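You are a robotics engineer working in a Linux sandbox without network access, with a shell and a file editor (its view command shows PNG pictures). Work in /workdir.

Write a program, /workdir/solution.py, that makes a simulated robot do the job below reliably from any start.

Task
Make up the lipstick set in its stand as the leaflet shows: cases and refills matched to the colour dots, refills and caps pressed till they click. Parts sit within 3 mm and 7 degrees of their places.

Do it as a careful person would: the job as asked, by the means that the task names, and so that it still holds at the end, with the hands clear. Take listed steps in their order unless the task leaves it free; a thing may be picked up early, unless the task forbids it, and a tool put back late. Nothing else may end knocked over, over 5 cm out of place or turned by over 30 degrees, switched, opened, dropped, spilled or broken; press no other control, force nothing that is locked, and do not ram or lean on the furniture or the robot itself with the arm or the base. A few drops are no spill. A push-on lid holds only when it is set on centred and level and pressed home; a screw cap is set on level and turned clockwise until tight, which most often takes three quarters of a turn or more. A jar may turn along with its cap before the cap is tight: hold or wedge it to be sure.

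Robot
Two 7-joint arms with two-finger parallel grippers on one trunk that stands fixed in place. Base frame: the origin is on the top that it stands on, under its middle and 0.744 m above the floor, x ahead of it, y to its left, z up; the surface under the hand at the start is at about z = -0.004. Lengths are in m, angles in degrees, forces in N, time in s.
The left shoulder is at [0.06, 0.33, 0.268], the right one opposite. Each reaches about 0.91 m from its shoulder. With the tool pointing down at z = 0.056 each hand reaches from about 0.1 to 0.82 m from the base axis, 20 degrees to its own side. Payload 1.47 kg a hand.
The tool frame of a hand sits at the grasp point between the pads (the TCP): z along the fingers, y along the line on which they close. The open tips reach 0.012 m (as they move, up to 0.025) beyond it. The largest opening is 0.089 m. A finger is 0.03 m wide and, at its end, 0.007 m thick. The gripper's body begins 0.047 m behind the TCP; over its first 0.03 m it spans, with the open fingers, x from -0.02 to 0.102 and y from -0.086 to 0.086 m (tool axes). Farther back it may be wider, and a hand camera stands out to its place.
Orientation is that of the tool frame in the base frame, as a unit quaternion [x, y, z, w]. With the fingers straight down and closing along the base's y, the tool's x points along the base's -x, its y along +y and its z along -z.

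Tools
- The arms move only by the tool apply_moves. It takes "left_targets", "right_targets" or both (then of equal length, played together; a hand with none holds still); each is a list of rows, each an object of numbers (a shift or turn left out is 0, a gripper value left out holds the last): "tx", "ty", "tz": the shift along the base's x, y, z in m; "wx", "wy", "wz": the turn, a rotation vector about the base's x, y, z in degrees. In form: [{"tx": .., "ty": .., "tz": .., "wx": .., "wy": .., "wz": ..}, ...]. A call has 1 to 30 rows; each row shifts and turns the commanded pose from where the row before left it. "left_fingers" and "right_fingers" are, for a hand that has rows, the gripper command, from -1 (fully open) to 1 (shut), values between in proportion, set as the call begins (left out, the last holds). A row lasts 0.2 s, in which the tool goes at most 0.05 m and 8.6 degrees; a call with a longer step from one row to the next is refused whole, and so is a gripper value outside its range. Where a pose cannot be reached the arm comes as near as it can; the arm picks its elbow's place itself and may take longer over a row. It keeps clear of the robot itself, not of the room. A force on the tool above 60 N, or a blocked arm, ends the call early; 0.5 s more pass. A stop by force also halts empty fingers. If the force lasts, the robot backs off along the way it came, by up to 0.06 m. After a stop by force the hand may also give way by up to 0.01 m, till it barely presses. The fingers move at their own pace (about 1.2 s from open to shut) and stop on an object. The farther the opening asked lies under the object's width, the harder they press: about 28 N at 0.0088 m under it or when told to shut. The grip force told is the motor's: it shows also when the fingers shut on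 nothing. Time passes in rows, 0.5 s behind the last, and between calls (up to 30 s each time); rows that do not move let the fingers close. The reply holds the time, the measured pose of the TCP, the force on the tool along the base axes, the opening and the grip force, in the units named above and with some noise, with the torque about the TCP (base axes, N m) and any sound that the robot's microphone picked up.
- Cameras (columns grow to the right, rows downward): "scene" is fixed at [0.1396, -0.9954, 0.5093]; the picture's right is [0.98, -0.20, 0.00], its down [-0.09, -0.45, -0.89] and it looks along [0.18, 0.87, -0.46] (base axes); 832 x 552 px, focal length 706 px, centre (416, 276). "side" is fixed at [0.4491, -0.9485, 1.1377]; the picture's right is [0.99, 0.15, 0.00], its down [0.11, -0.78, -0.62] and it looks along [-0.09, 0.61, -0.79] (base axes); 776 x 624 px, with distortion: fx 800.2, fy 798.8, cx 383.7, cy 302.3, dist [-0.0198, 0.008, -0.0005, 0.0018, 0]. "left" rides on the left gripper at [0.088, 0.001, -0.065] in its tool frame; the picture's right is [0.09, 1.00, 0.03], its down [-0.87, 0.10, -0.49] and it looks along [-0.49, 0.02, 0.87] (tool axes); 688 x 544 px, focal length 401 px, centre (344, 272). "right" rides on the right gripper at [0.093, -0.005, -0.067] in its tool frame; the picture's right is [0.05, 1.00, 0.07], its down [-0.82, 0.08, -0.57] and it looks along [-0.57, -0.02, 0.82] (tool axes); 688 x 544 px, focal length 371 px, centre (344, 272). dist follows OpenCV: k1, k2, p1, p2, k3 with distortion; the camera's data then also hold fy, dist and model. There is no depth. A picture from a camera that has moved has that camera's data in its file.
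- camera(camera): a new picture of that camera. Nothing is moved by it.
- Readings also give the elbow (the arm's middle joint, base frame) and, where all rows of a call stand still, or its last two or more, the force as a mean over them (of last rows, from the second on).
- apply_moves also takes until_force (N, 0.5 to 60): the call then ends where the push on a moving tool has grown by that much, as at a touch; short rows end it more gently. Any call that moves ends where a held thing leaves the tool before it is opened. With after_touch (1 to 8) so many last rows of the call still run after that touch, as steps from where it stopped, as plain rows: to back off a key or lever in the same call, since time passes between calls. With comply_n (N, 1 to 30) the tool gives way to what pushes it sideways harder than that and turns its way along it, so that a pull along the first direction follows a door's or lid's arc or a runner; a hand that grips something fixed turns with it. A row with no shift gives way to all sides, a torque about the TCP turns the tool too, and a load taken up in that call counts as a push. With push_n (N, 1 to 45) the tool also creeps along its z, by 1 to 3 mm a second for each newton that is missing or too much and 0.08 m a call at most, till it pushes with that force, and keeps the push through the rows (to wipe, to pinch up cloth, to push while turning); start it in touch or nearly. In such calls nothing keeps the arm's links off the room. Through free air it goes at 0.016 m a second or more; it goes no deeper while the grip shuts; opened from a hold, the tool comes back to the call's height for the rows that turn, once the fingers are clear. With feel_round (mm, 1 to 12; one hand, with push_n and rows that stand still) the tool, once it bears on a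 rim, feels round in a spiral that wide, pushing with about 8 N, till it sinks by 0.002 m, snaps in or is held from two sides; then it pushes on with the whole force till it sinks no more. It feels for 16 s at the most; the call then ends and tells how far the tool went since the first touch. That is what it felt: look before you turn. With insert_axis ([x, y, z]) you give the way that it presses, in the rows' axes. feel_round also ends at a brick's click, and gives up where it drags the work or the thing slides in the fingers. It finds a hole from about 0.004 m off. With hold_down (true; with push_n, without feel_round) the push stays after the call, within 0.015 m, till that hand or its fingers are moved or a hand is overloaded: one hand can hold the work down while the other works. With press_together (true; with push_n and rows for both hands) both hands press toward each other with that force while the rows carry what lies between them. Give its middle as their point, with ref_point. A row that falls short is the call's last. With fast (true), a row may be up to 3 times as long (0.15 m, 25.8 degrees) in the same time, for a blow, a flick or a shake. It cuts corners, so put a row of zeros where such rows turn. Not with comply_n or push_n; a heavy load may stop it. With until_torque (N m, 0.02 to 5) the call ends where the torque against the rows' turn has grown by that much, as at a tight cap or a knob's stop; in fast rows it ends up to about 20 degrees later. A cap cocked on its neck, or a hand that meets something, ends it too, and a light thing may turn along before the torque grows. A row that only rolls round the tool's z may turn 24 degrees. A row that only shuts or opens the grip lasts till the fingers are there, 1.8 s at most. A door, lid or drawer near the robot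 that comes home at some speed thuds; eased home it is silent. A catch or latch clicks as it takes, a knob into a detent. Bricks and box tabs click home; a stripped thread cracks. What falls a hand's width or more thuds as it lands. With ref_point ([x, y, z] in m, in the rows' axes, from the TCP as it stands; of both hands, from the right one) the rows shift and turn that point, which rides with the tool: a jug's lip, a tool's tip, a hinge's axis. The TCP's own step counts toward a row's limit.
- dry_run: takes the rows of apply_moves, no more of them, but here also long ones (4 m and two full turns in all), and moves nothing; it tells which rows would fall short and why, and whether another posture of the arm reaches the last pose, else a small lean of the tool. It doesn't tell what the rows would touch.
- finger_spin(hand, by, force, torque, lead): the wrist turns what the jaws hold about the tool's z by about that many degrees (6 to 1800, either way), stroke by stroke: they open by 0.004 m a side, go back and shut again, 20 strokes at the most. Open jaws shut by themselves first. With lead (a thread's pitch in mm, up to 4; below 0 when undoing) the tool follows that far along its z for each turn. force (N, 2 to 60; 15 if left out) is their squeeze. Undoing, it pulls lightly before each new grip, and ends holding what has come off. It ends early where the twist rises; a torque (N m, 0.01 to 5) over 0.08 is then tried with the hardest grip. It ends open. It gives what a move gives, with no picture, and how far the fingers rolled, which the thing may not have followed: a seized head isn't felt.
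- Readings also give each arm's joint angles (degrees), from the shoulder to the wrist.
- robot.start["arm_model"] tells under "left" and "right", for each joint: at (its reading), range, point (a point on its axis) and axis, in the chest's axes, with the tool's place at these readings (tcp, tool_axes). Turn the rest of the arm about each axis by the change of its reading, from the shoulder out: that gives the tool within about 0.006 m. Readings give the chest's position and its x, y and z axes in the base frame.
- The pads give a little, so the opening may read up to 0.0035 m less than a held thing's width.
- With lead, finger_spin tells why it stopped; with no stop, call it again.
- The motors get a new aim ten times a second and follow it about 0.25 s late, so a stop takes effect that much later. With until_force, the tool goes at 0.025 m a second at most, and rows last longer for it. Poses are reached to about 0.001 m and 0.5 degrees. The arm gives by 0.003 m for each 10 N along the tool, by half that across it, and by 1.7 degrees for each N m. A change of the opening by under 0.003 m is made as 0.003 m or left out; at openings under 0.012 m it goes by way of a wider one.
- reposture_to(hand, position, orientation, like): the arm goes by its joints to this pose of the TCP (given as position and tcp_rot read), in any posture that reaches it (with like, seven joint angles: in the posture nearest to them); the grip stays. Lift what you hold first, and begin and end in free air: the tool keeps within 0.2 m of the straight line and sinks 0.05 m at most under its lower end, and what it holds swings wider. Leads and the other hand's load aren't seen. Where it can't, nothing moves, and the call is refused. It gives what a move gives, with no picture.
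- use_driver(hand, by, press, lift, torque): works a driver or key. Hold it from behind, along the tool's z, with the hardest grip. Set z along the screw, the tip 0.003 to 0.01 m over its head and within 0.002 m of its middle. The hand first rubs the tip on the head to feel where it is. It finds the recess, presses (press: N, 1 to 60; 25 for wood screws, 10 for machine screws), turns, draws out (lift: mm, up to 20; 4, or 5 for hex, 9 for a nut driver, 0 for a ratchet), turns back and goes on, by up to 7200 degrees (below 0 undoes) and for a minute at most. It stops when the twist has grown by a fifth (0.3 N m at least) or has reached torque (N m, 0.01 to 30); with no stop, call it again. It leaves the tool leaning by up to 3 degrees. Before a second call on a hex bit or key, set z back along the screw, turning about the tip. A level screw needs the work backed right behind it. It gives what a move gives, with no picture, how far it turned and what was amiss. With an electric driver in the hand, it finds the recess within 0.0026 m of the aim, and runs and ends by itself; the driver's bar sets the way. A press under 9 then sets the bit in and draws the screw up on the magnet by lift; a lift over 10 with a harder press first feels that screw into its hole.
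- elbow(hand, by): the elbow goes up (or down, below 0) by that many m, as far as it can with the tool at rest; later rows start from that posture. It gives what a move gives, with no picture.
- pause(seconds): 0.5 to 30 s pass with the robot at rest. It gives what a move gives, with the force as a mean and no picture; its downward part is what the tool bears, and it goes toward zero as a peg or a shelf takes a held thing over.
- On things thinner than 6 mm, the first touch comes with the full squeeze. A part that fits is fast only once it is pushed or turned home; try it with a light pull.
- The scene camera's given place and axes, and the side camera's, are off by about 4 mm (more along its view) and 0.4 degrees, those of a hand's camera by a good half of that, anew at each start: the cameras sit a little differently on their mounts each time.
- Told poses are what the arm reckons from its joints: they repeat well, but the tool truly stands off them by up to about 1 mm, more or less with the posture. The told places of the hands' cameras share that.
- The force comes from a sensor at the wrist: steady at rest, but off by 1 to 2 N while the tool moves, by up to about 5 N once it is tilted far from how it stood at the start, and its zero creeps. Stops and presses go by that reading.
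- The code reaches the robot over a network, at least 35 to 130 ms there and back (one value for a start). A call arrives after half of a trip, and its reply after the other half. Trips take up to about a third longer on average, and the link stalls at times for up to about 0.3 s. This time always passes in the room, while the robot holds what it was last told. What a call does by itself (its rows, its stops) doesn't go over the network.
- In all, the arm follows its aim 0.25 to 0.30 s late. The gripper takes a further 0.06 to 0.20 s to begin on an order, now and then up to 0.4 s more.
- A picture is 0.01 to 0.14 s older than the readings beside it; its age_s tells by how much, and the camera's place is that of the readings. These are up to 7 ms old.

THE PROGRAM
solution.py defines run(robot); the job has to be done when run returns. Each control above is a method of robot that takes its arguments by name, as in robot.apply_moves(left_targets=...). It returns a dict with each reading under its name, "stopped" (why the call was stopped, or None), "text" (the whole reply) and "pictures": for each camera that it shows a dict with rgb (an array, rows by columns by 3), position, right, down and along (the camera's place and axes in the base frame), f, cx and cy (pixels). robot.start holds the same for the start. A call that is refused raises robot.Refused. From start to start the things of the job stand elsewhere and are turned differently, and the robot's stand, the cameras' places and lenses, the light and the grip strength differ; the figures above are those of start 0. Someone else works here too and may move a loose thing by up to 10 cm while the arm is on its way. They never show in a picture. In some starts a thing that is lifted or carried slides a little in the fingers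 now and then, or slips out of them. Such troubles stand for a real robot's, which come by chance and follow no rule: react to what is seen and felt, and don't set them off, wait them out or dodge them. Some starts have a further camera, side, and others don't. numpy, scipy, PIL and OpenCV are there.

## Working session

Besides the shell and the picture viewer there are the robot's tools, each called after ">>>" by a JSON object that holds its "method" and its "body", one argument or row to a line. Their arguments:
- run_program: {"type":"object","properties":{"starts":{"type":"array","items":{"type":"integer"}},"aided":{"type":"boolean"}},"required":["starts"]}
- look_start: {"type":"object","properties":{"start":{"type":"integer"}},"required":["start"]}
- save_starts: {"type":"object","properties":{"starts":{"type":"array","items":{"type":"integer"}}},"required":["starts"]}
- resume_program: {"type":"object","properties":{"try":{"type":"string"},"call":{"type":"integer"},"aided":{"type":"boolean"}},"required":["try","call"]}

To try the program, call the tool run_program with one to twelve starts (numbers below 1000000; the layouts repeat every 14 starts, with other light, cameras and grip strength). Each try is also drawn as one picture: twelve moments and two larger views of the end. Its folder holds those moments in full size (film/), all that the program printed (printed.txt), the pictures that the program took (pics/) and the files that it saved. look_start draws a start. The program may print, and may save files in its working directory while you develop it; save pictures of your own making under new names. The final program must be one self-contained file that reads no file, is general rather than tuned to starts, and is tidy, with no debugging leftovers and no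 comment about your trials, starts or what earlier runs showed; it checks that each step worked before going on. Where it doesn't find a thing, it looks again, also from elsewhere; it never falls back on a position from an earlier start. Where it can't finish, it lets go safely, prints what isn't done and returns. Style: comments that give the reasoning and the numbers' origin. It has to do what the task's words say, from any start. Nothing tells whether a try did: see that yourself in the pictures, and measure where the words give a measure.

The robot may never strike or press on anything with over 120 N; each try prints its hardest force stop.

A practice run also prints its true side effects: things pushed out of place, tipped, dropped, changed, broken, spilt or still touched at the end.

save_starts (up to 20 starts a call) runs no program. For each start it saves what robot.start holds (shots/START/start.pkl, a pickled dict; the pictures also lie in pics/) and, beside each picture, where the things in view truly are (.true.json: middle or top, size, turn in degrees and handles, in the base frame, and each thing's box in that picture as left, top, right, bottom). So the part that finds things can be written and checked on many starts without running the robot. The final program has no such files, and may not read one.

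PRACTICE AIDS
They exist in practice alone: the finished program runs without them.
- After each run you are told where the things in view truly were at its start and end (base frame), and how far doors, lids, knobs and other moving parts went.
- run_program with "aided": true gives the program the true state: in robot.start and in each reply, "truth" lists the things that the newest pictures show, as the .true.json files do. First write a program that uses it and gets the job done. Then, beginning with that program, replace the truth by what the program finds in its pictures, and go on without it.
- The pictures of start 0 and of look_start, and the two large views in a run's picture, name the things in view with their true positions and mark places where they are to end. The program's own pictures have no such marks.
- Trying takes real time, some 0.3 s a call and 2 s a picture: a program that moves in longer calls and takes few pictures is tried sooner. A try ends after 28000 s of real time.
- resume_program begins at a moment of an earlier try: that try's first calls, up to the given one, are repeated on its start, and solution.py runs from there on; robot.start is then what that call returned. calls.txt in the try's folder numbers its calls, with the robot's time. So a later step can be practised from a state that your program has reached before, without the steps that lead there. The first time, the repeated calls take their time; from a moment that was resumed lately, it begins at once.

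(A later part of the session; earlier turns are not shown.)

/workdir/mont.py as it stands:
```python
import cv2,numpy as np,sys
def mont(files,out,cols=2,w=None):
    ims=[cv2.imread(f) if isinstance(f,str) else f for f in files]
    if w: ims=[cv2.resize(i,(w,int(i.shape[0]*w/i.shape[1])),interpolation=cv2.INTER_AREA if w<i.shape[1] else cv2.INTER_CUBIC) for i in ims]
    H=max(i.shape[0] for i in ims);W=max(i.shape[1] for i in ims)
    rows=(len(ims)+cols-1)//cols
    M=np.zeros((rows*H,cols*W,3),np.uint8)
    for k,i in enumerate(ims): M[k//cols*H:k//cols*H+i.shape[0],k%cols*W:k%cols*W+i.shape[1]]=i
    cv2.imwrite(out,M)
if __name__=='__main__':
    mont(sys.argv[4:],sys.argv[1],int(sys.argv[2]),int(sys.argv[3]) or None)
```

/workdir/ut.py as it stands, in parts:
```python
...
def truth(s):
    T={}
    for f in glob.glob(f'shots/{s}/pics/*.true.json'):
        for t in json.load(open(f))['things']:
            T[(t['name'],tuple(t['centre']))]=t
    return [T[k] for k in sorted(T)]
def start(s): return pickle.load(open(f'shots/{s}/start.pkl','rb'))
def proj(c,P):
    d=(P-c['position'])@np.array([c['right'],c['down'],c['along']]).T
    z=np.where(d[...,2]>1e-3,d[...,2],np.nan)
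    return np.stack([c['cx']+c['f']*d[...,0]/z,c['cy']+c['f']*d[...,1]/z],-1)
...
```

```bash
cd /workdir; cat > src/a_geometry.py <<'E'
"""Make up the lipstick set in the leaflet's order: cases, refills, caps, brush.

The hand cameras find everything. A part that stands upright is taken from above and
put straight in. A part that lies is taken from above by its foot and passed to the
other hand, which grips its head along the axis: so every insertion is a straight push
down. All lengths are in m, angles in radians unless a name says otherwise.
"""
import itertools
from dataclasses import dataclass, field, replace

import cv2
import numpy as np
from scipy import ndimage
from scipy.optimize import linear_sum_assignment
from scipy.spatial.transform import Rotation

# --------------------------------------------------------------------------- geometry

X, Y, Z = np.eye(3)
DEG = np.pi / 180
TOOL_DOWN = np.diag([-1., 1., -1.])
HANDS = ('left', 'right')
OTHER = {'left': 'right', 'right': 'left'}


class Setback(Exception):
    """A step did not work out; the caller looks again and tries another way."""


def unit(v):
    return v / np.maximum(np.linalg.norm(v, axis=-1, keepdims=True), 1e-12)


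def length(v):
    return np.linalg.norm(v, axis=-1)


def turn(axis, angle):
    """Rotation matrices about coordinate axis 0, 1 or 2."""
    angle = np.asarray(angle, float)
    i, j = (axis + 1) % 3, (axis + 2) % 3
    R = np.zeros(angle.shape + (3, 3))
    R[..., axis, axis] = 1
    R[..., i, i] = R[..., j, j] = np.cos(angle)
    R[..., j, i] = np.sin(angle)
    R[..., i, j] = -R[..., j, i]
    return R


def heading(angle):
    return turn(2, angle)[..., 0]


def grid(*ranges):
    """Every combination of the given values, one to a row."""
    return np.stack(np.meshgrid(*ranges, indexing='ij'), -1).reshape(-1, len(ranges))


def rotation_between(R_from, R_to):
    return Rotation.from_matrix(R_to @ R_from.T).as_rotvec()


def beads(start, end, radius):
    """Spheres (x, y, z, radius) strung closely enough to stand for a capsule."""
    count = int(np.ceil(length(np.subtract(end, start)) / (1.1 * radius))) + 1
    return np.c_[np.linspace(start, end, count), np.full(count, radius)]


# --------------------------------------------------------------------------- the robot

# The right arm with all joints at zero, from its shoulder; this is robot.start's
# arm_model turned back to zero. Its axes are z and y in turn. The left arm is its
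# mirror image and reads the same angles.
SHOULDER = np.array([0.06, -0.33, 0.268])
JOINT_POINTS = np.array([[0, 0, 0], [0, 0, 0], [0, 0, .293], [.0525, 0, .293],
                         [-.025, 0, .6355], [-.025, 0, .6355], [-.101, 0, .7325]])
TCP_AT_ZERO = np.array([-.101, 0, .8823])
TOOL_AT_ZERO = np.diag([-1., -1., 1.])
JOINT_RANGE = DEG * np.array([[-175, 175], [-116, 118], [-175, 175], [-3, 181],
                              [-175, 175], [-95, 178], [-175, 175]])
MIRROR = {'right': np.array([1., 1., 1.]), 'left': np.array([1., -1., 1.])}
FULL_OPENING = 0.089
PAD_HALF_WIDTH = 0.016

# Capsules (link, from, to, radius) that follow the arm's outline in the fixed cameras.
ARM_CAPSULES = [
    (0, (0, 0, -.25), (0, 0, -.1), .050), (0, (0, 0, -.05), (0, 0, 0), .052),
    (1, (0, -.015, 0), (0, .075, 0), .052),
    (2, (0, .08, .03), (0, .08, .125), .045), (2, (0, .04, .125), (0, .04, .125), .048),
    (2, (0, 0, .125), (0, 0, .22), .048),
    (3, (.026, .01, .257), (.026, .01, .257), .048),
    (3, (.0525, .02, .293), (.0525, -.065, .293), .048),
    (4, (.027, -.075, .325), (-.025, -.075, .39), .040),
    (4, (-.025, -.04, .39), (-.025, -.04, .39), .045),
    (4, (-.025, 0, .395), (-.025, 0, .49), .045),
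    (5, (-.025, -.04, .53), (-.025, -.04, .53), .033),
    (5, (-.025, -.07, .565), (-.025, -.07, .6), .033),
    (5, (-.025, -.055, .6355), (-.025, .01, .6355), .043),
    (6, (-.063, 0, .6355), (-.063, 0, .6355), .043),
    (6, (-.101, 0, .63), (-.101, 0, .72), .043)]
ARM_SPHERES = np.vstack([beads(a, b, r) for _, a, b, r in ARM_CAPSULES])
ARM_LINKS = np.concatenate([[k] * len(beads(a, b, r)) for k, a, b, r in ARM_CAPSULES])
# The camera mast between the arms, and the plugs behind the arms' feet.
MAST_SPHERES = np.vstack([
    beads((-.01, 0, 0), (-.01, 0, .045), .053), beads((-.1, 0, .105), (.05, 0, .105), .028),
    beads((-.02, 0, .13), (-.155, 0, .65), .03), beads((-.155, 0, .7), (-.13, 0, .81), .06),
    [(-.01, .33, .04, .035), (-.01, -.33, .04, .035)]])


def link_frames(q):
    """Rotation and shift of each link of the right arm, for postures q (..., 7)."""
    R = np.broadcast_to(np.eye(3), q.shape[:-1] + (3, 3))
    t = np.broadcast_to(SHOULDER, q.shape[:-1] + (3,))
    frames = [(R, t)]
    for i, point in enumerate(JOINT_POINTS):
        turned = R @ turn(2 - i % 2, q[..., i])
        R, t = turned, t + (R - turned) @ point
        frames.append((R, t))
    return frames


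def tool_pose(hand, q):
    R, t = link_frames(q)[7]
    m = MIRROR[hand]
    return (R @ TCP_AT_ZERO + t) * m, R @ TOOL_AT_ZERO * np.outer(m, m)


def jacobian(hand, q):
    """Shift (rows 0-2) and turn (rows 3-5) of the tool for each joint's turn."""
    frames = link_frames(q)
    tcp = frames[7][0] @ TCP_AT_ZERO + frames[7][1]
    axes = np.array([R[:, 2 - i % 2] for i, (R, _) in enumerate(frames[:7])])
    points = np.array([R @ p + t for p, (R, t) in zip(JOINT_POINTS, frames)])
    return np.c_[np.cross(axes, tcp - points) * MIRROR[hand], -axes * MIRROR[hand]].T \
        if hand == 'left' else np.c_[np.cross(axes, tcp - points), axes].T


def joint_room(q):
    """How far the joint nearest to its stop can still turn."""
    return np.minimum(q - JOINT_RANGE[:, 0], JOINT_RANGE[:, 1] - q).min(-1)


def postures(hand, p, R):
    """All postures that put the tool at p, R, with the last joint taken in 5 degree steps.

    That joint fixes the wrist's centre, whose distance from the shoulder fixes the
    elbow's bend; the other angles follow in two times two ways.
    """
    m = MIRROR[hand]
    q7 = np.arange(-165, 166, 5) * DEG
    R6 = (R * np.outer(m, m)) @ TOOL_AT_ZERO @ turn(2, -q7)
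    wrist = p * m - SHOULDER + R6 @ (JOINT_POINTS[5] - TCP_AT_ZERO)
    upper, fore = JOINT_POINTS[3], JOINT_POINTS[4] - JOINT_POINTS[3]
    a, b = length(upper), length(fore)
    found = []
    with np.errstate(invalid='ignore'):
        q4 = np.arccos(upper @ fore / (a * b)) + np.arccos(
            (length(wrist) ** 2 - a * a - b * b) / (2 * a * b))
        s4 = (-turn(1, -q4) @ upper - fore).T       # the shoulder as link 4 sees it
        s6 = -np.einsum('nji,nj->in', R6, wrist)    # and as link 6 does
        for flip, side in itertools.product((1, -1), repeat=2):
            q6 = flip * np.arccos(s4[2] / np.hypot(s6[0], s6[2])) - np.arctan2(s6[0], s6[2])
            q5 = np.arctan2(0, s4[0]) - np.arctan2(s6[1], np.cos(q6) * s6[0] + np.sin(q6) * s6[2])
            R3 = R6 @ turn(1, -q6) @ turn(2, -q5) @ turn(1, -q4)
            found.append(np.c_[np.arctan2(side * R3[:, 1, 2], side * R3[:, 0, 2]),
                               side * np.arccos(R3[:, 2, 2]),
                               np.arctan2(side * R3[:, 2, 1], -side * R3[:, 2, 0]), q4, q5, q6, q7])
        middle = JOINT_RANGE.mean(1)
        q = (np.vstack(found) - middle + np.pi) % (2 * np.pi) - np.pi + middle
        return q[joint_room(q) > 3 * DEG]


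def follow_line(hand, q, p, R):
    """Postures along a straight tool move, with the least joint motion as the robot does it.

    Gives None where the line cannot be followed.
    """
    p0, R0 = tool_pose(hand, q)
    swing = rotation_between(R0, R)
    path = [q]
    for t in np.linspace(0, 1, int(max(length(p - p0) / .008, length(swing) / .06)) + 2)[1:]:
        for _ in range(2):
            at, facing = tool_pose(hand, q)
            error = np.r_[p0 + t * (p - p0) - at,
                          rotation_between(facing, Rotation.from_rotvec(t * swing).as_matrix() @ R0)]
            J = jacobian(hand, q)
            q = q + J.T @ np.linalg.solve(J @ J.T + 1e-5 * np.eye(6), error)
        if joint_room(q) < DEG or length(error) > .003 or np.abs(q - path[-1]).max() > .2:
            return None
        path.append(q)
    return np.array(path)


def tip_reach(opening):
    """How far the fingertips stand past the TCP; they swing on links 55 mm long."""
    return np.sqrt(.055 ** 2 - (opening / 2 - .008) ** 2) - .030


def hand_spheres(opening):
    """The gripper in its tool frame, as measured with the other hand's camera."""
    tip, y = tip_reach(opening), opening / 2
    finger = np.array(
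        [(x, y + .0033, tip - .0033, .0033) for x in np.linspace(-.0127, .0127, 5)]      # pad
        + [(x, y + .0033, tip - z, .0033) for x in (-.0127, .0127) for z in (.011, .019, .027, .035)]
        + [(0, y + .007, tip - z, .007) for z in (.015, .025, .035)]                     # its rib
        + [(x, y + .011, tip - .048, .010) for x in (-.007, .007)]                       # knuckle
        + [(0, .5 * y + .016, -.038, .013), (0, y + .028, tip - .058, .010),             # links
           (0, .8 * y + .043, tip - .071, .013)])
    body = ([(x, s, -.066, .021) for x in (-.007, .014) for s in (-.033, 0, .033)]
            + [(.002, -.018, -.095, .035), (.002, .018, -.095, .035), (0, 0, -.13, .045),
               (-.04, 0, -.093, .023), (-.04, 0, -.112, .023),                           # box
               (.052, 0, -.111, .013), (.073, 0, -.095, .013), (.097, 0, -.078, .026)])  # camera
    return np.vstack([finger, finger * [1, -1, 1, 1], body])


E
cat > src/b_picture.py <<'E'
# --------------------------------------------------------------------------- pictures

class Picture:
    """A camera picture with its projection.

    Colours are kept as logarithms, so that exposure and colour cast are mere offsets.
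    """

    def __init__(self, shot, correction=(0, 0, 0)):
        self.rgb = np.asarray(shot['rgb'], np.float32)
        self.origin = np.asarray(shot['position'], float) + correction
        self.axes = np.array([shot['right'], shot['down'], shot['along']], float)
        self.f, self.centre = shot['f'], np.array([shot['cx'], shot['cy']]) - 0.5
        # The 8 grey levels added keep the grain in black areas from looking like colour.
        self.log = np.log(cv2.GaussianBlur(self.rgb, (0, 0), 0.9) + 8)
        self.hidden = np.zeros(self.rgb.shape[:2], np.uint8)

    def project(self, points):
        local = (points - self.origin) @ self.axes.T
        return self.centre + self.f * local[..., :2] / np.maximum(local[..., 2:], 1e-3)

    def rays(self, pixels):
        local = (np.asarray(pixels, float) - self.centre) / self.f
        return unit(local @ self.axes[:2] + self.axes[2])

    def on_level(self, pixels, z):
        rays = self.rays(pixels)
        return self.origin + rays * (z - self.origin[2]) / np.minimum(rays[..., 2:], -1e-3)

    def read(self, image, pixels, outside=0):
        """Interpolated values of an image of this picture's size."""
        flat = np.clip(pixels, -9, 9999).reshape(-1, 2).astype(np.float32)
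        count = len(flat)
        rows = np.resize(flat, (count // 512 + 1, 512, 2))     # remap takes no very long rows
        values = cv2.remap(image, rows, None, cv2.INTER_LINEAR, borderValue=(outside,) * 4)
        return values.reshape((-1,) + image.shape[2:])[:count].reshape(pixels.shape[:-1] + image.shape[2:])

    def shows(self, pixels):
        return self.read(self.hidden, pixels, outside=255) == 0

    def hide(self, corners):
        """Leave out what lies behind the convex body with these corners."""
        corners = corners[(corners - self.origin) @ self.axes[2] > .01]
        if len(corners) > 2:
            pixels = np.clip(self.project(corners), -2e4, 2e4).round().astype(np.int32)
            cv2.fillConvexPoly(self.hidden, cv2.convexHull(pixels), 255)

    def hide_spheres(self, spheres):
        ring = np.linspace(0, 2 * np.pi, 12, endpoint=False)[:, None]
        for centre, radius in zip(spheres[:, :3], spheres[:, 3]):
            ray = centre - self.origin
            if ray @ self.axes[2] > .3 * length(ray) > .4 * radius:
                a = unit(np.cross(ray, self.axes[0]))
                b = unit(np.cross(ray, a))
                self.hide(centre + (1.1 * radius + .001) * (np.cos(ring) * a + np.sin(ring) * b))

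    def step_across(self, points, outward, reach=2.5):
        """Colour just inside an edge less that just outside, and where that can be seen."""
        pixels = self.project(points)
        step = reach * unit(self.project(points + 1e-4 * outward) - pixels)
        change = self.read(self.log, pixels - step) - self.read(self.log, pixels + step)
        return change, self.shows(pixels - step) & self.shows(pixels + step)


@dataclass
class Block:
    """A box that stands level: the middle of its underside, its turn and its size."""
    foot: np.ndarray
    yaw: float
    size: np.ndarray

    def to_world(self, local):
        return self.foot + np.asarray(local) @ turn(2, self.yaw).T

    def to_local(self, points):
        return (points - self.foot) @ turn(2, self.yaw)

    def corners(self, margin=0.):
        return self.to_world(grid((-.5, .5), (-.5, .5), (0, 1)) * (self.size + [2 * margin, 2 * margin, 0]))

    def inset(self, points):
        """How far points lie inside the outline seen from above."""
        return (self.size[:2] / 2 - np.abs(self.to_local(points)[..., :2])).min(-1)

    def distance(self, points):
        over = np.abs(self.to_local(points) - Z * self.size[2] / 2) - self.size / 2
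        return length(np.maximum(over, 0)) + np.minimum(over.max(-1), 0)


class Easel(Block):
    """The leaflet: a board that leans from the near lower edge to the far upper one."""

    def corners(self, margin=0.):
        wedge = np.array([(x, y, z) for x, z in ((-.5, 0), (.5, 0), (.5, 1), (.4, 1)) for y in (-.5, .5)])
        return self.to_world(wedge * (self.size + [2 * margin, 2 * margin, margin]))

    def distance(self, points):
        board = unit(np.array([-self.size[2], 0, self.size[0]]))
        return np.maximum(super().distance(points), (self.to_local(points) - Z * self.size[2] / 2) @ board)


# --------------------------------------------------------------------------- the room

EASEL_SIZE = np.array([.185, .403, .255])


def find_table(pictures):
    """The table's outline, from the long straight edges that all pictures agree on.

    It stands in a corner, with walls just behind its far and its left edge. The arms'
    feet stand on it and it measures about 0.8 by 1.25 m, which bounds the search.
    """
    step = .005
    offsets = np.arange(-1.0, 1.0, step)
    best = None
    for yaw in np.arange(-24, 24.1, 1.5) * DEG:
        total, edges = 0, []
        for axis, span, (low, high), (short, long) in (
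                (0, np.arange(-.7, .7, .02), (.55, .90), (.72, .88)),
                (1, np.arange(-.05, .7, .012), (.37, .95), (1.17, 1.33))):
            normal, along = turn(2, yaw).T[[axis, 1 - axis]]
            points = offsets[:, None, None] * normal + span[:, None] * along
            votes = np.zeros(len(offsets))
            for picture in pictures:
                across, seen = picture.step_across(points, normal)
                lengthwise, _ = picture.step_across(points, along)
                # A change of 0.15 counts in full: length shall win over strength.
                sharp = np.clip((length(across) - 1.5 * length(lengthwise) - .04) / .15, 0, 1)
                share = (sharp * seen).sum(1) / (seen.sum(1) + 20)
                # The cameras' errors and the unknown height spread an edge by 15 mm.
                votes += ndimage.maximum_filter1d(share, 7) + .3 * share
            far = np.argmax(votes * ((offsets > low) & (offsets < high)))
            width = offsets[far] - offsets
            near = np.argmax((votes + 1) * ((width > short) & (width < long)))
            total += votes[far] + .5 * votes[near]
            edges.append(offsets[[near, far]])
        if best is None or total > best[0]:
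            best = total, yaw, np.array(edges)
    _, yaw, edges = best
    return Block(turn(2, yaw) @ np.r_[edges.mean(1), 0], yaw, np.r_[edges[:, 1] - edges[:, 0], 0])


def find_easel(pictures):
    """The leaflet's place: where its outline is lighter inside than outside."""
    t = np.linspace(.05, .95, 8)[:, None]
    corners = np.array([(-.5, -.5, 0), (-.5, .5, 0), (.5, .5, 1), (.5, -.5, 1)]) * EASEL_SIZE
    outline = np.vstack([a + t * (b - a) for a, b in zip(corners, np.roll(corners, -1, 0))])
    inward = np.repeat(unit(np.roll(corners, 1, 0) - corners), len(t), 0)

    def best_of(poses, reach):
        score = 0
        sides = [(outline + s * reach * inward) @ turn(2, -poses[:, 2]) * poses[:, 3, None, None]
                 + (poses[:, :3] * [1, 1, 0])[:, None] for s in (1, -1)]
        for picture in pictures:
            inside, outside = (picture.project(side) for side in sides)
            paper = cv2.morphologyEx(picture.log.min(2), cv2.MORPH_CLOSE, np.ones((7, 7)))
            lighter = np.clip(picture.read(paper, inside) - picture.read(paper, outside), -.3, .3)
            score = score + ((lighter - .05) * (picture.shows(inside) & picture.shows(outside))).sum(1)
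        return poses[np.argmax(score)]

    pose = best_of(grid(np.arange(.38, .8, .015), np.arange(-.5, .55, .02),
                        np.arange(-40, 41, 5) * DEG, [1.]), .02)
    for reach in (.010, .005):
        near = np.linspace(-2, 2, 7) * reach
        pose = best_of(pose + grid(near, near, 4 * near, 2 * near[::2]), reach)
    return Easel(np.r_[pose[:2], 0], pose[2], EASEL_SIZE * pose[3])


E
cat > build.py <<'E'
import glob,sys
s=''.join(open(f).read() for f in sorted(glob.glob('src/*.py')))
open('lib.py','w').write(s)
if len(sys.argv)>1:
    for f in sys.argv[1:]:
        if f!='final': s+='\n'+open(f).read()
    open('solution.py','w').write(s.rstrip()+'\n')
E
cat > t_room.py <<'E'
from ut import *
import lib as L,time,sys
ims=[]
for s in sorted(map(int,__import__('os').listdir('shots')),key=lambda s:(s%14,s)):
    st=start(s); pics=[]
    sp=[L.MAST_SPHERES]
    for h in L.HANDS:
        q=np.radians(st[h+'_joint angles']); F=L.link_frames(q); p,R=L.tool_pose(h,q); hs=L.hand_spheres(.089)
        sp+=[np.array([np.r_[(F[k][0]@c[:3]+F[k][1])*L.MIRROR[h],c[3]] for k,c in zip(L.ARM_LINKS,L.ARM_SPHERES)]),np.c_[hs[:,:3]@R.T+p,hs[:,3]]]
    for c in ('scene','left','right'):
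        P=L.Picture(st['pictures'][c]); P.hide_spheres(np.vstack(sp)); pics.append(P)
    t=time.time(); T=L.find_table(pics); t1=time.time(); E=L.find_easel(pics)
    tr=[x for x in truth(s) if 'leaf' in x['name']]
    print(s,round(np.degrees(T.yaw),1),(T.foot@L.turn(2,T.yaw)+T.size/2).round(3)[:2],T.size.round(3)[:2],((E.foot-tr[0]['centre'])[:2].round(3),round(np.degrees(E.yaw)-90-tr[0]['yaw']),round(E.size[1]-tr[0]['size'][0],3)) if tr else E.foot.round(3))
    if s<14:
        im=pics[0].rgb[:,:,::-1].astype(np.uint8).copy()
        for C,col in ((T.corners()[[0,2,6,4]],(0,255,0)),(E.corners()[[0,1,5,4]],(0,0,255))):
            pts=np.vstack([np.linspace(a,b,30) for a,b in zip(C,np.roll(C,-1,0))])
            for u in pics[0].project(pts): cv2.circle(im,tuple(map(int,np.clip(u,-99,2000))),3,col,-1)
        ims.append(im)
print(t1-t,time.time()-t1)
mont(ims,'v/a.png',5,380)
E
python3 build.py; python3 t_room.py
```

```text
0 3.0 [0.715 0.43 ] [0.82 1.17] (array([-0.003, -0.005]), 0, np.float64(0.004))
14 1.5 [0.735 0.465] [0.83  1.325] (array([-0.002,  0.01 ]), 2, np.float64(-0.012))
28 3.0 [0.715 0.445] [0.815 1.17 ] (array([-0.002,  0.002]), 1, np.float64(-0.001))
42 3.0 [0.725 0.45 ] [0.835 1.325] (array([-0.002, -0.   ]), 1, np.float64(-0.001))
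1 -16.5 [0.715 0.88 ] [0.835 1.325] (array([-0.003,  0.005]), 1, np.float64(-0.004))
15 -16.5 [0.705 0.885] [0.82  1.295] (array([-0.002,  0.005]), 1, np.float64(0.002))
2 -16.5 [0.695 0.81 ] [0.83 1.17] (array([-0.003, -0.001]), 1, np.float64(-0.001))
16 -16.5 [0.7   0.815] [0.845 1.325] (array([-0.004,  0.002]), 0, np.float64(-0.001))
3 -13.5 [0.7   0.885] [0.815 1.26 ] (array([-0.006, -0.02 ]), 0, np.float64(-0.04))
17 -13.5 [0.685 0.875] [0.8  1.25] (array([-0.004,  0.004]), 0, np.float64(-0.008))
4 -6.0 [0.765 0.55 ] [0.815 1.255] (array([-0.004, -0.004]), -1, np.float64(-0.004))
18 -6.0 [0.555 0.555] [0.72 1.25] (array([-0.005, -0.014]), -1, np.float64(-0.025))
5 -3.0 [0.775 0.64 ] [0.83  1.325] (array([-0.003,  0.003]), 1, np.float64(-0.026))
19 -3.0 [0.77  0.635] [0.82  1.325] (array([-0.004,  0.013]), 2, np.float64(-0.015))
6 6.0 [0.75  0.465] [0.83  1.325] (array([-0.004,  0.014]), 1, np.float64(-0.018))
20 4.5 [0.76  0.465] [0.82  1.325] (array([-0.004,  0.008]), 1, np.float64(-0.018))
7 4.5 [0.72 0.45] [0.825 1.25 ] (array([-0.003,  0.   ]), 0, np.float64(0.001))
21 3.0 [0.72  0.475] [0.84 1.26] (array([0.   , 0.007]), 1, np.float64(-0.004))
8 -13.5 [0.745 0.51 ] [0.83  1.175] (array([-0.014,  0.013]), 3, np.float64(-0.019))
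22 -13.5 [0.755 0.515] [0.825 1.255] (array([-0.001,  0.013]), 2, np.float64(-0.008))
9 -3.0 [0.63  0.805] [0.825 1.26 ] [0.458 0.25  0.   ]
23 -3.0 [0.635 0.81 ] [0.83 1.26] [0.462 0.263 0.   ]
37 -3.0 [0.625 0.81 ] [0.83 1.26] [0.463 0.277 0.   ]
51 -3.0 [0.635 0.81 ] [0.835 1.255] [0.468 0.28  0.   ]
65 -3.0 [0.64 0.81] [0.835 1.255] [0.462 0.263 0.   ]
79 -3.0 [0.625 0.805] [0.82 1.26] [0.465 0.257 0.   ]
10 -1.5 [0.745 0.48 ] [0.815 1.17 ] (array([0.002, 0.001]), 0, np.float64(0.004))
24 -1.5 [0.755 0.48 ] [0.82  1.325] (array([-0.001,  0.003]), 0, np.float64(0.004))
11 -6.0 [0.77  0.745] [0.825 1.325] (array([-0.003,  0.01 ]), 3, np.float64(-0.024))
25 -6.0 [0.75  0.745] [0.815 1.25 ] (array([-0.003, -0.012]), -1, np.float64(-0.003))
12 -6.0 [0.755 0.6  ] [0.83  1.245] (array([-0.002, -0.002]), -1, np.float64(0.003))
26 -4.5 [0.745 0.58 ] [0.82 1.23] (array([-0.002,  0.001]), -1, np.float64(0.008))
13 1.5 [0.76  0.535] [0.825 1.26 ] (array([0.001, 0.001]), -1, np.float64(0.005))
27 3.0 [0.765 0.515] [0.815 1.24 ] (array([0.004, 0.001]), -1, np.float64(0.005))
1.5677058696746826 0.43932056427001953
```

View /workdir/v/a.png

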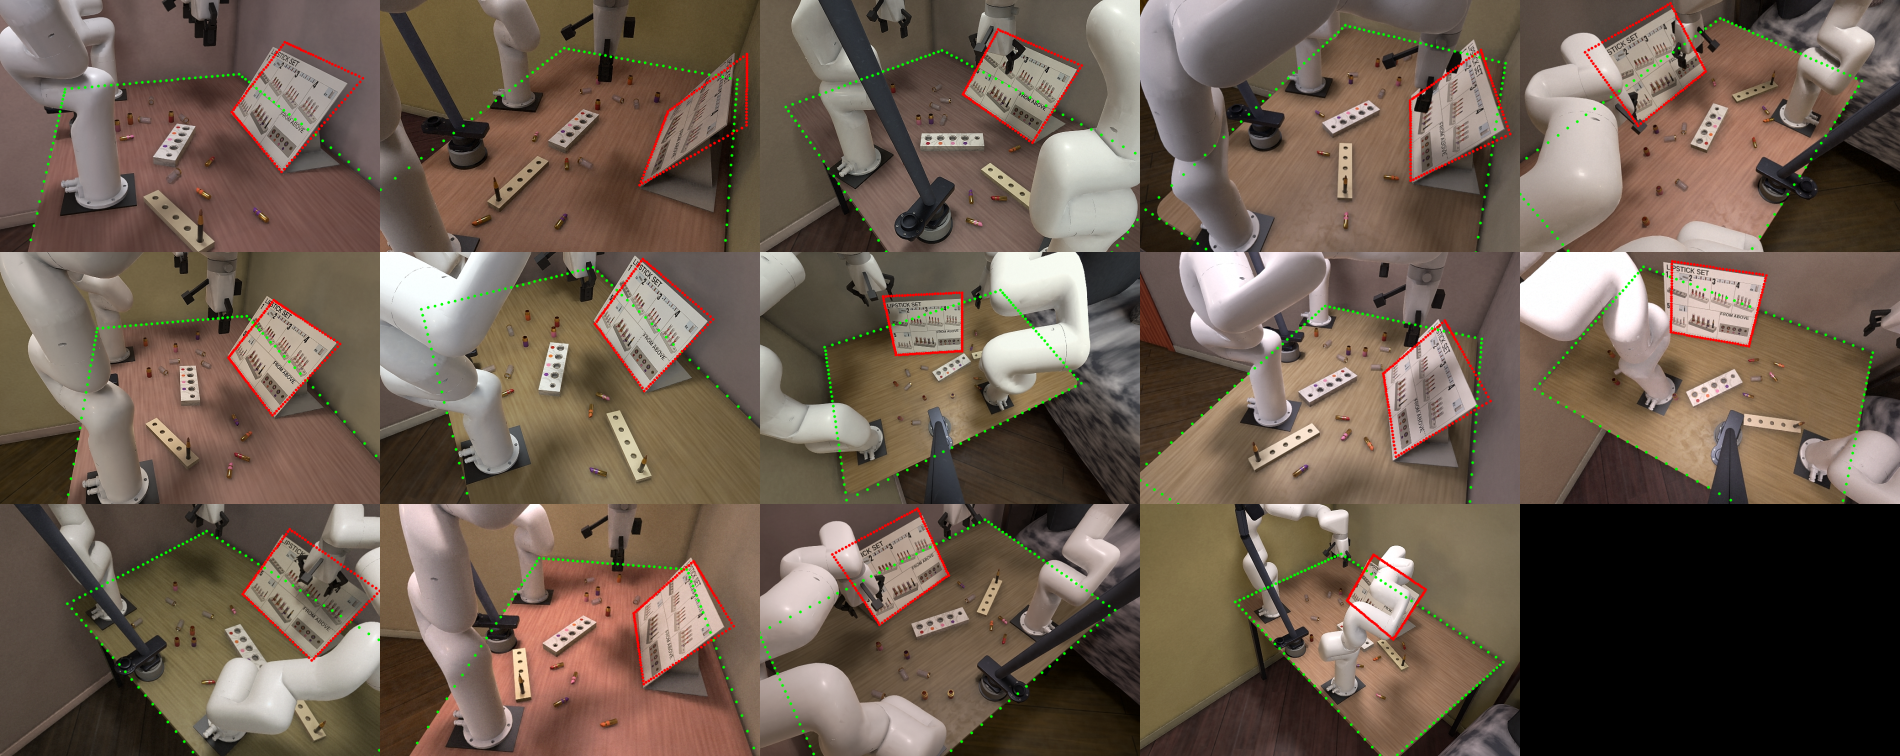

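```bash
cd /workdir && cat src/a_geometry.py
```

```text
"""Make up the lipstick set in the leaflet's order: cases, refills, caps, brush.

The hand cameras find everything. A part that stands upright is taken from above and
put straight in. A part that lies is taken from above by its foot and passed to the
other hand, which grips its head along the axis: so every insertion is a straight push
down. All lengths are in m, angles in radians unless a name says otherwise.
"""
import itertools
from dataclasses import dataclass, field, replace

import cv2
import numpy as np
from scipy import ndimage
from scipy.optimize import linear_sum_assignment
from scipy.spatial.transform import Rotation

# --------------------------------------------------------------------------- geometry

X, Y, Z = np.eye(3)
DEG = np.pi / 180
TOOL_DOWN = np.diag([-1., 1., -1.])
HANDS = ('left', 'right')
OTHER = {'left': 'right', 'right': 'left'}


class Setback(Exception):
    """A step did not work out; the caller looks again and tries another way."""


def unit(v):
    return v / np.maximum(np.linalg.norm(v, axis=-1, keepdims=True), 1e-12)


def length(v):
    return np.linalg.norm(v, axis=-1)


def turn(axis, angle):
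    """Rotation matrices about coordinate axis 0, 1 or 2."""
    angle = np.asarray(angle, float)
    i, j = (axis + 1) % 3, (axis + 2) % 3
    R = np.zeros(angle.shape + (3, 3))
    R[..., axis, axis] = 1
    R[..., i, i] = R[..., j, j] = np.cos(angle)
    R[..., j, i] = np.sin(angle)
    R[..., i, j] = -R[..., j, i]
    return R


def heading(angle):
    return turn(2, angle)[..., 0]


def grid(*ranges):
    """Every combination of the given values, one to a row."""
    return np.stack(np.meshgrid(*ranges, indexing='ij'), -1).reshape(-1, len(ranges))


def rotation_between(R_from, R_to):
    return Rotation.from_matrix(R_to @ R_from.T).as_rotvec()


def beads(start, end, radius):
    """Spheres (x, y, z, radius) strung closely enough to stand for a capsule."""
    count = int(np.ceil(length(np.subtract(end, start)) / (1.1 * radius))) + 1
    return np.c_[np.linspace(start, end, count), np.full(count, radius)]


# --------------------------------------------------------------------------- the robot

# The right arm with all joints at zero, from its shoulder; this is robot.start's
# arm_model turned back to zero. Its axes are z and y in turn. The left arm is its
# mirror image and reads the same angles.
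SHOULDER = np.array([0.06, -0.33, 0.268])
JOINT_POINTS = np.array([[0, 0, 0], [0, 0, 0], [0, 0, .293], [.0525, 0, .293],
                         [-.025, 0, .6355], [-.025, 0, .6355], [-.101, 0, .7325]])
TCP_AT_ZERO = np.array([-.101, 0, .8823])
TOOL_AT_ZERO = np.diag([-1., -1., 1.])
JOINT_RANGE = DEG * np.array([[-175, 175], [-116, 118], [-175, 175], [-3, 181],
                              [-175, 175], [-95, 178], [-175, 175]])
MIRROR = {'right': np.array([1., 1., 1.]), 'left': np.array([1., -1., 1.])}
FULL_OPENING = 0.089
PAD_HALF_WIDTH = 0.016

# Capsules (link, from, to, radius) that follow the arm's outline in the fixed cameras.
ARM_CAPSULES = [
    (0, (0, 0, -.25), (0, 0, -.1), .050), (0, (0, 0, -.05), (0, 0, 0), .052),
    (1, (0, -.015, 0), (0, .075, 0), .052),
    (2, (0, .08, .03), (0, .08, .125), .045), (2, (0, .04, .125), (0, .04, .125), .048),
    (2, (0, 0, .125), (0, 0, .22), .048),
    (3, (.026, .01, .257), (.026, .01, .257), .048),
    (3, (.0525, .02, .293), (.0525, -.065, .293), .048),
    (4, (.027, -.075, .325), (-.025, -.075, .39), .040),
    (4, (-.025, -.04, .39), (-.025, -.04, .39), .045),
    (4, (-.025, 0, .395), (-.025, 0, .49), .045),
    (5, (-.025, -.04, .53), (-.025, -.04, .53), .033),
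    (5, (-.025, -.07, .565), (-.025, -.07, .6), .033),
    (5, (-.025, -.055, .6355), (-.025, .01, .6355), .043),
    (6, (-.063, 0, .6355), (-.063, 0, .6355), .043),
    (6, (-.101, 0, .63), (-.101, 0, .72), .043)]
ARM_SPHERES = np.vstack([beads(a, b, r) for _, a, b, r in ARM_CAPSULES])
ARM_LINKS = np.concatenate([[k] * len(beads(a, b, r)) for k, a, b, r in ARM_CAPSULES])
# The camera mast between the arms, and the plugs behind the arms' feet.
MAST_SPHERES = np.vstack([
    beads((-.01, 0, 0), (-.01, 0, .045), .053), beads((-.1, 0, .105), (.05, 0, .105), .028),
    beads((-.02, 0, .13), (-.155, 0, .65), .03), beads((-.155, 0, .7), (-.13, 0, .81), .06),
    [(-.01, .33, .04, .035), (-.01, -.33, .04, .035)]])


def link_frames(q):
    """Rotation and shift of each link of the right arm, for postures q (..., 7)."""
    R = np.broadcast_to(np.eye(3), q.shape[:-1] + (3, 3))
    t = np.broadcast_to(SHOULDER, q.shape[:-1] + (3,))
    frames = [(R, t)]
    for i, point in enumerate(JOINT_POINTS):
        turned = R @ turn(2 - i % 2, q[..., i])
        R, t = turned, t + (R - turned) @ point
        frames.append((R, t))
    return frames


def tool_pose(hand, q):
    R, t = link_frames(q)[7]
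    m = MIRROR[hand]
    return (R @ TCP_AT_ZERO + t) * m, R @ TOOL_AT_ZERO * np.outer(m, m)


def jacobian(hand, q):
    """Shift (rows 0-2) and turn (rows 3-5) of the tool for each joint's turn."""
    frames = link_frames(q)
    tcp = frames[7][0] @ TCP_AT_ZERO + frames[7][1]
    axes = np.array([R[:, 2 - i % 2] for i, (R, _) in enumerate(frames[:7])])
    points = np.array([R @ p + t for p, (R, t) in zip(JOINT_POINTS, frames)])
    return np.c_[np.cross(axes, tcp - points) * MIRROR[hand], -axes * MIRROR[hand]].T \
        if hand == 'left' else np.c_[np.cross(axes, tcp - points), axes].T


def joint_room(q):
    """How far the joint nearest to its stop can still turn."""
    return np.minimum(q - JOINT_RANGE[:, 0], JOINT_RANGE[:, 1] - q).min(-1)


def postures(hand, p, R):
    """All postures that put the tool at p, R, with the last joint taken in 5 degree steps.

    That joint fixes the wrist's centre, whose distance from the shoulder fixes the
    elbow's bend; the other angles follow in two times two ways.
    """
    m = MIRROR[hand]
    q7 = np.arange(-165, 166, 5) * DEG
    R6 = (R * np.outer(m, m)) @ TOOL_AT_ZERO @ turn(2, -q7)
    wrist = p * m - SHOULDER + R6 @ (JOINT_POINTS[5] - TCP_AT_ZERO)
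    upper, fore = JOINT_POINTS[3], JOINT_POINTS[4] - JOINT_POINTS[3]
    a, b = length(upper), length(fore)
    found = []
    with np.errstate(invalid='ignore'):
        q4 = np.arccos(upper @ fore / (a * b)) + np.arccos(
            (length(wrist) ** 2 - a * a - b * b) / (2 * a * b))
        s4 = (-turn(1, -q4) @ upper - fore).T       # the shoulder as link 4 sees it
        s6 = -np.einsum('nji,nj->in', R6, wrist)    # and as link 6 does
        for flip, side in itertools.product((1, -1), repeat=2):
            q6 = flip * np.arccos(s4[2] / np.hypot(s6[0], s6[2])) - np.arctan2(s6[0], s6[2])
            q5 = np.arctan2(0, s4[0]) - np.arctan2(s6[1], np.cos(q6) * s6[0] + np.sin(q6) * s6[2])
            R3 = R6 @ turn(1, -q6) @ turn(2, -q5) @ turn(1, -q4)
            found.append(np.c_[np.arctan2(side * R3[:, 1, 2], side * R3[:, 0, 2]),
                               side * np.arccos(R3[:, 2, 2]),
                               np.arctan2(side * R3[:, 2, 1], -side * R3[:, 2, 0]), q4, q5, q6, q7])
        middle = JOINT_RANGE.mean(1)
        q = (np.vstack(found) - middle + np.pi) % (2 * np.pi) - np.pi + middle
        return q[joint_room(q) > 3 * DEG]


def follow_line(hand, q, p, R):
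    """Postures along a straight tool move, with the least joint motion as the robot does it.

    Gives None where the line cannot be followed.
    """
    p0, R0 = tool_pose(hand, q)
    swing = rotation_between(R0, R)
    path = [q]
    for t in np.linspace(0, 1, int(max(length(p - p0) / .008, length(swing) / .06)) + 2)[1:]:
        for _ in range(2):
            at, facing = tool_pose(hand, q)
            error = np.r_[p0 + t * (p - p0) - at,
                          rotation_between(facing, Rotation.from_rotvec(t * swing).as_matrix() @ R0)]
            J = jacobian(hand, q)
            q = q + J.T @ np.linalg.solve(J @ J.T + 1e-5 * np.eye(6), error)
        if joint_room(q) < DEG or length(error) > .003 or np.abs(q - path[-1]).max() > .2:
            return None
        path.append(q)


def tip_reach(opening):
    """How far the fingertips stand past the TCP; they swing on links 55 mm long."""
    return np.sqrt(.055 ** 2 - (opening / 2 - .008) ** 2) - .030


def hand_spheres(opening):
    """The gripper in its tool frame, as measured with the other hand's camera."""
    tip, y = tip_reach(opening), opening / 2
    finger = np.array(
        [(x, y + .0033, tip - .0033, .0033) for x in np.linspace(-.0127, .0127, 5)]      # pad
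        + [(x, y + .0033, tip - z, .0033) for x in (-.0127, .0127) for z in (.011, .019, .027, .035)]
        + [(0, y + .007, tip - z, .007) for z in (.015, .025, .035)]                     # its rib
        + [(x, y + .011, tip - .048, .010) for x in (-.007, .007)]                       # knuckle
        + [(0, .5 * y + .016, -.038, .013), (0, y + .028, tip - .058, .010),             # links
           (0, .8 * y + .043, tip - .071, .013)])
    body = ([(x, s, -.066, .021) for x in (-.007, .014) for s in (-.033, 0, .033)]
            + [(.002, -.018, -.095, .035), (.002, .018, -.095, .035), (0, 0, -.13, .045),
               (-.04, 0, -.093, .023), (-.04, 0, -.112, .023),                           # box
               (.052, 0, -.111, .013), (.073, 0, -.095, .013), (.097, 0, -.078, .026)])  # camera
    return np.vstack([finger, finger * [1, -1, 1, 1], body])
```

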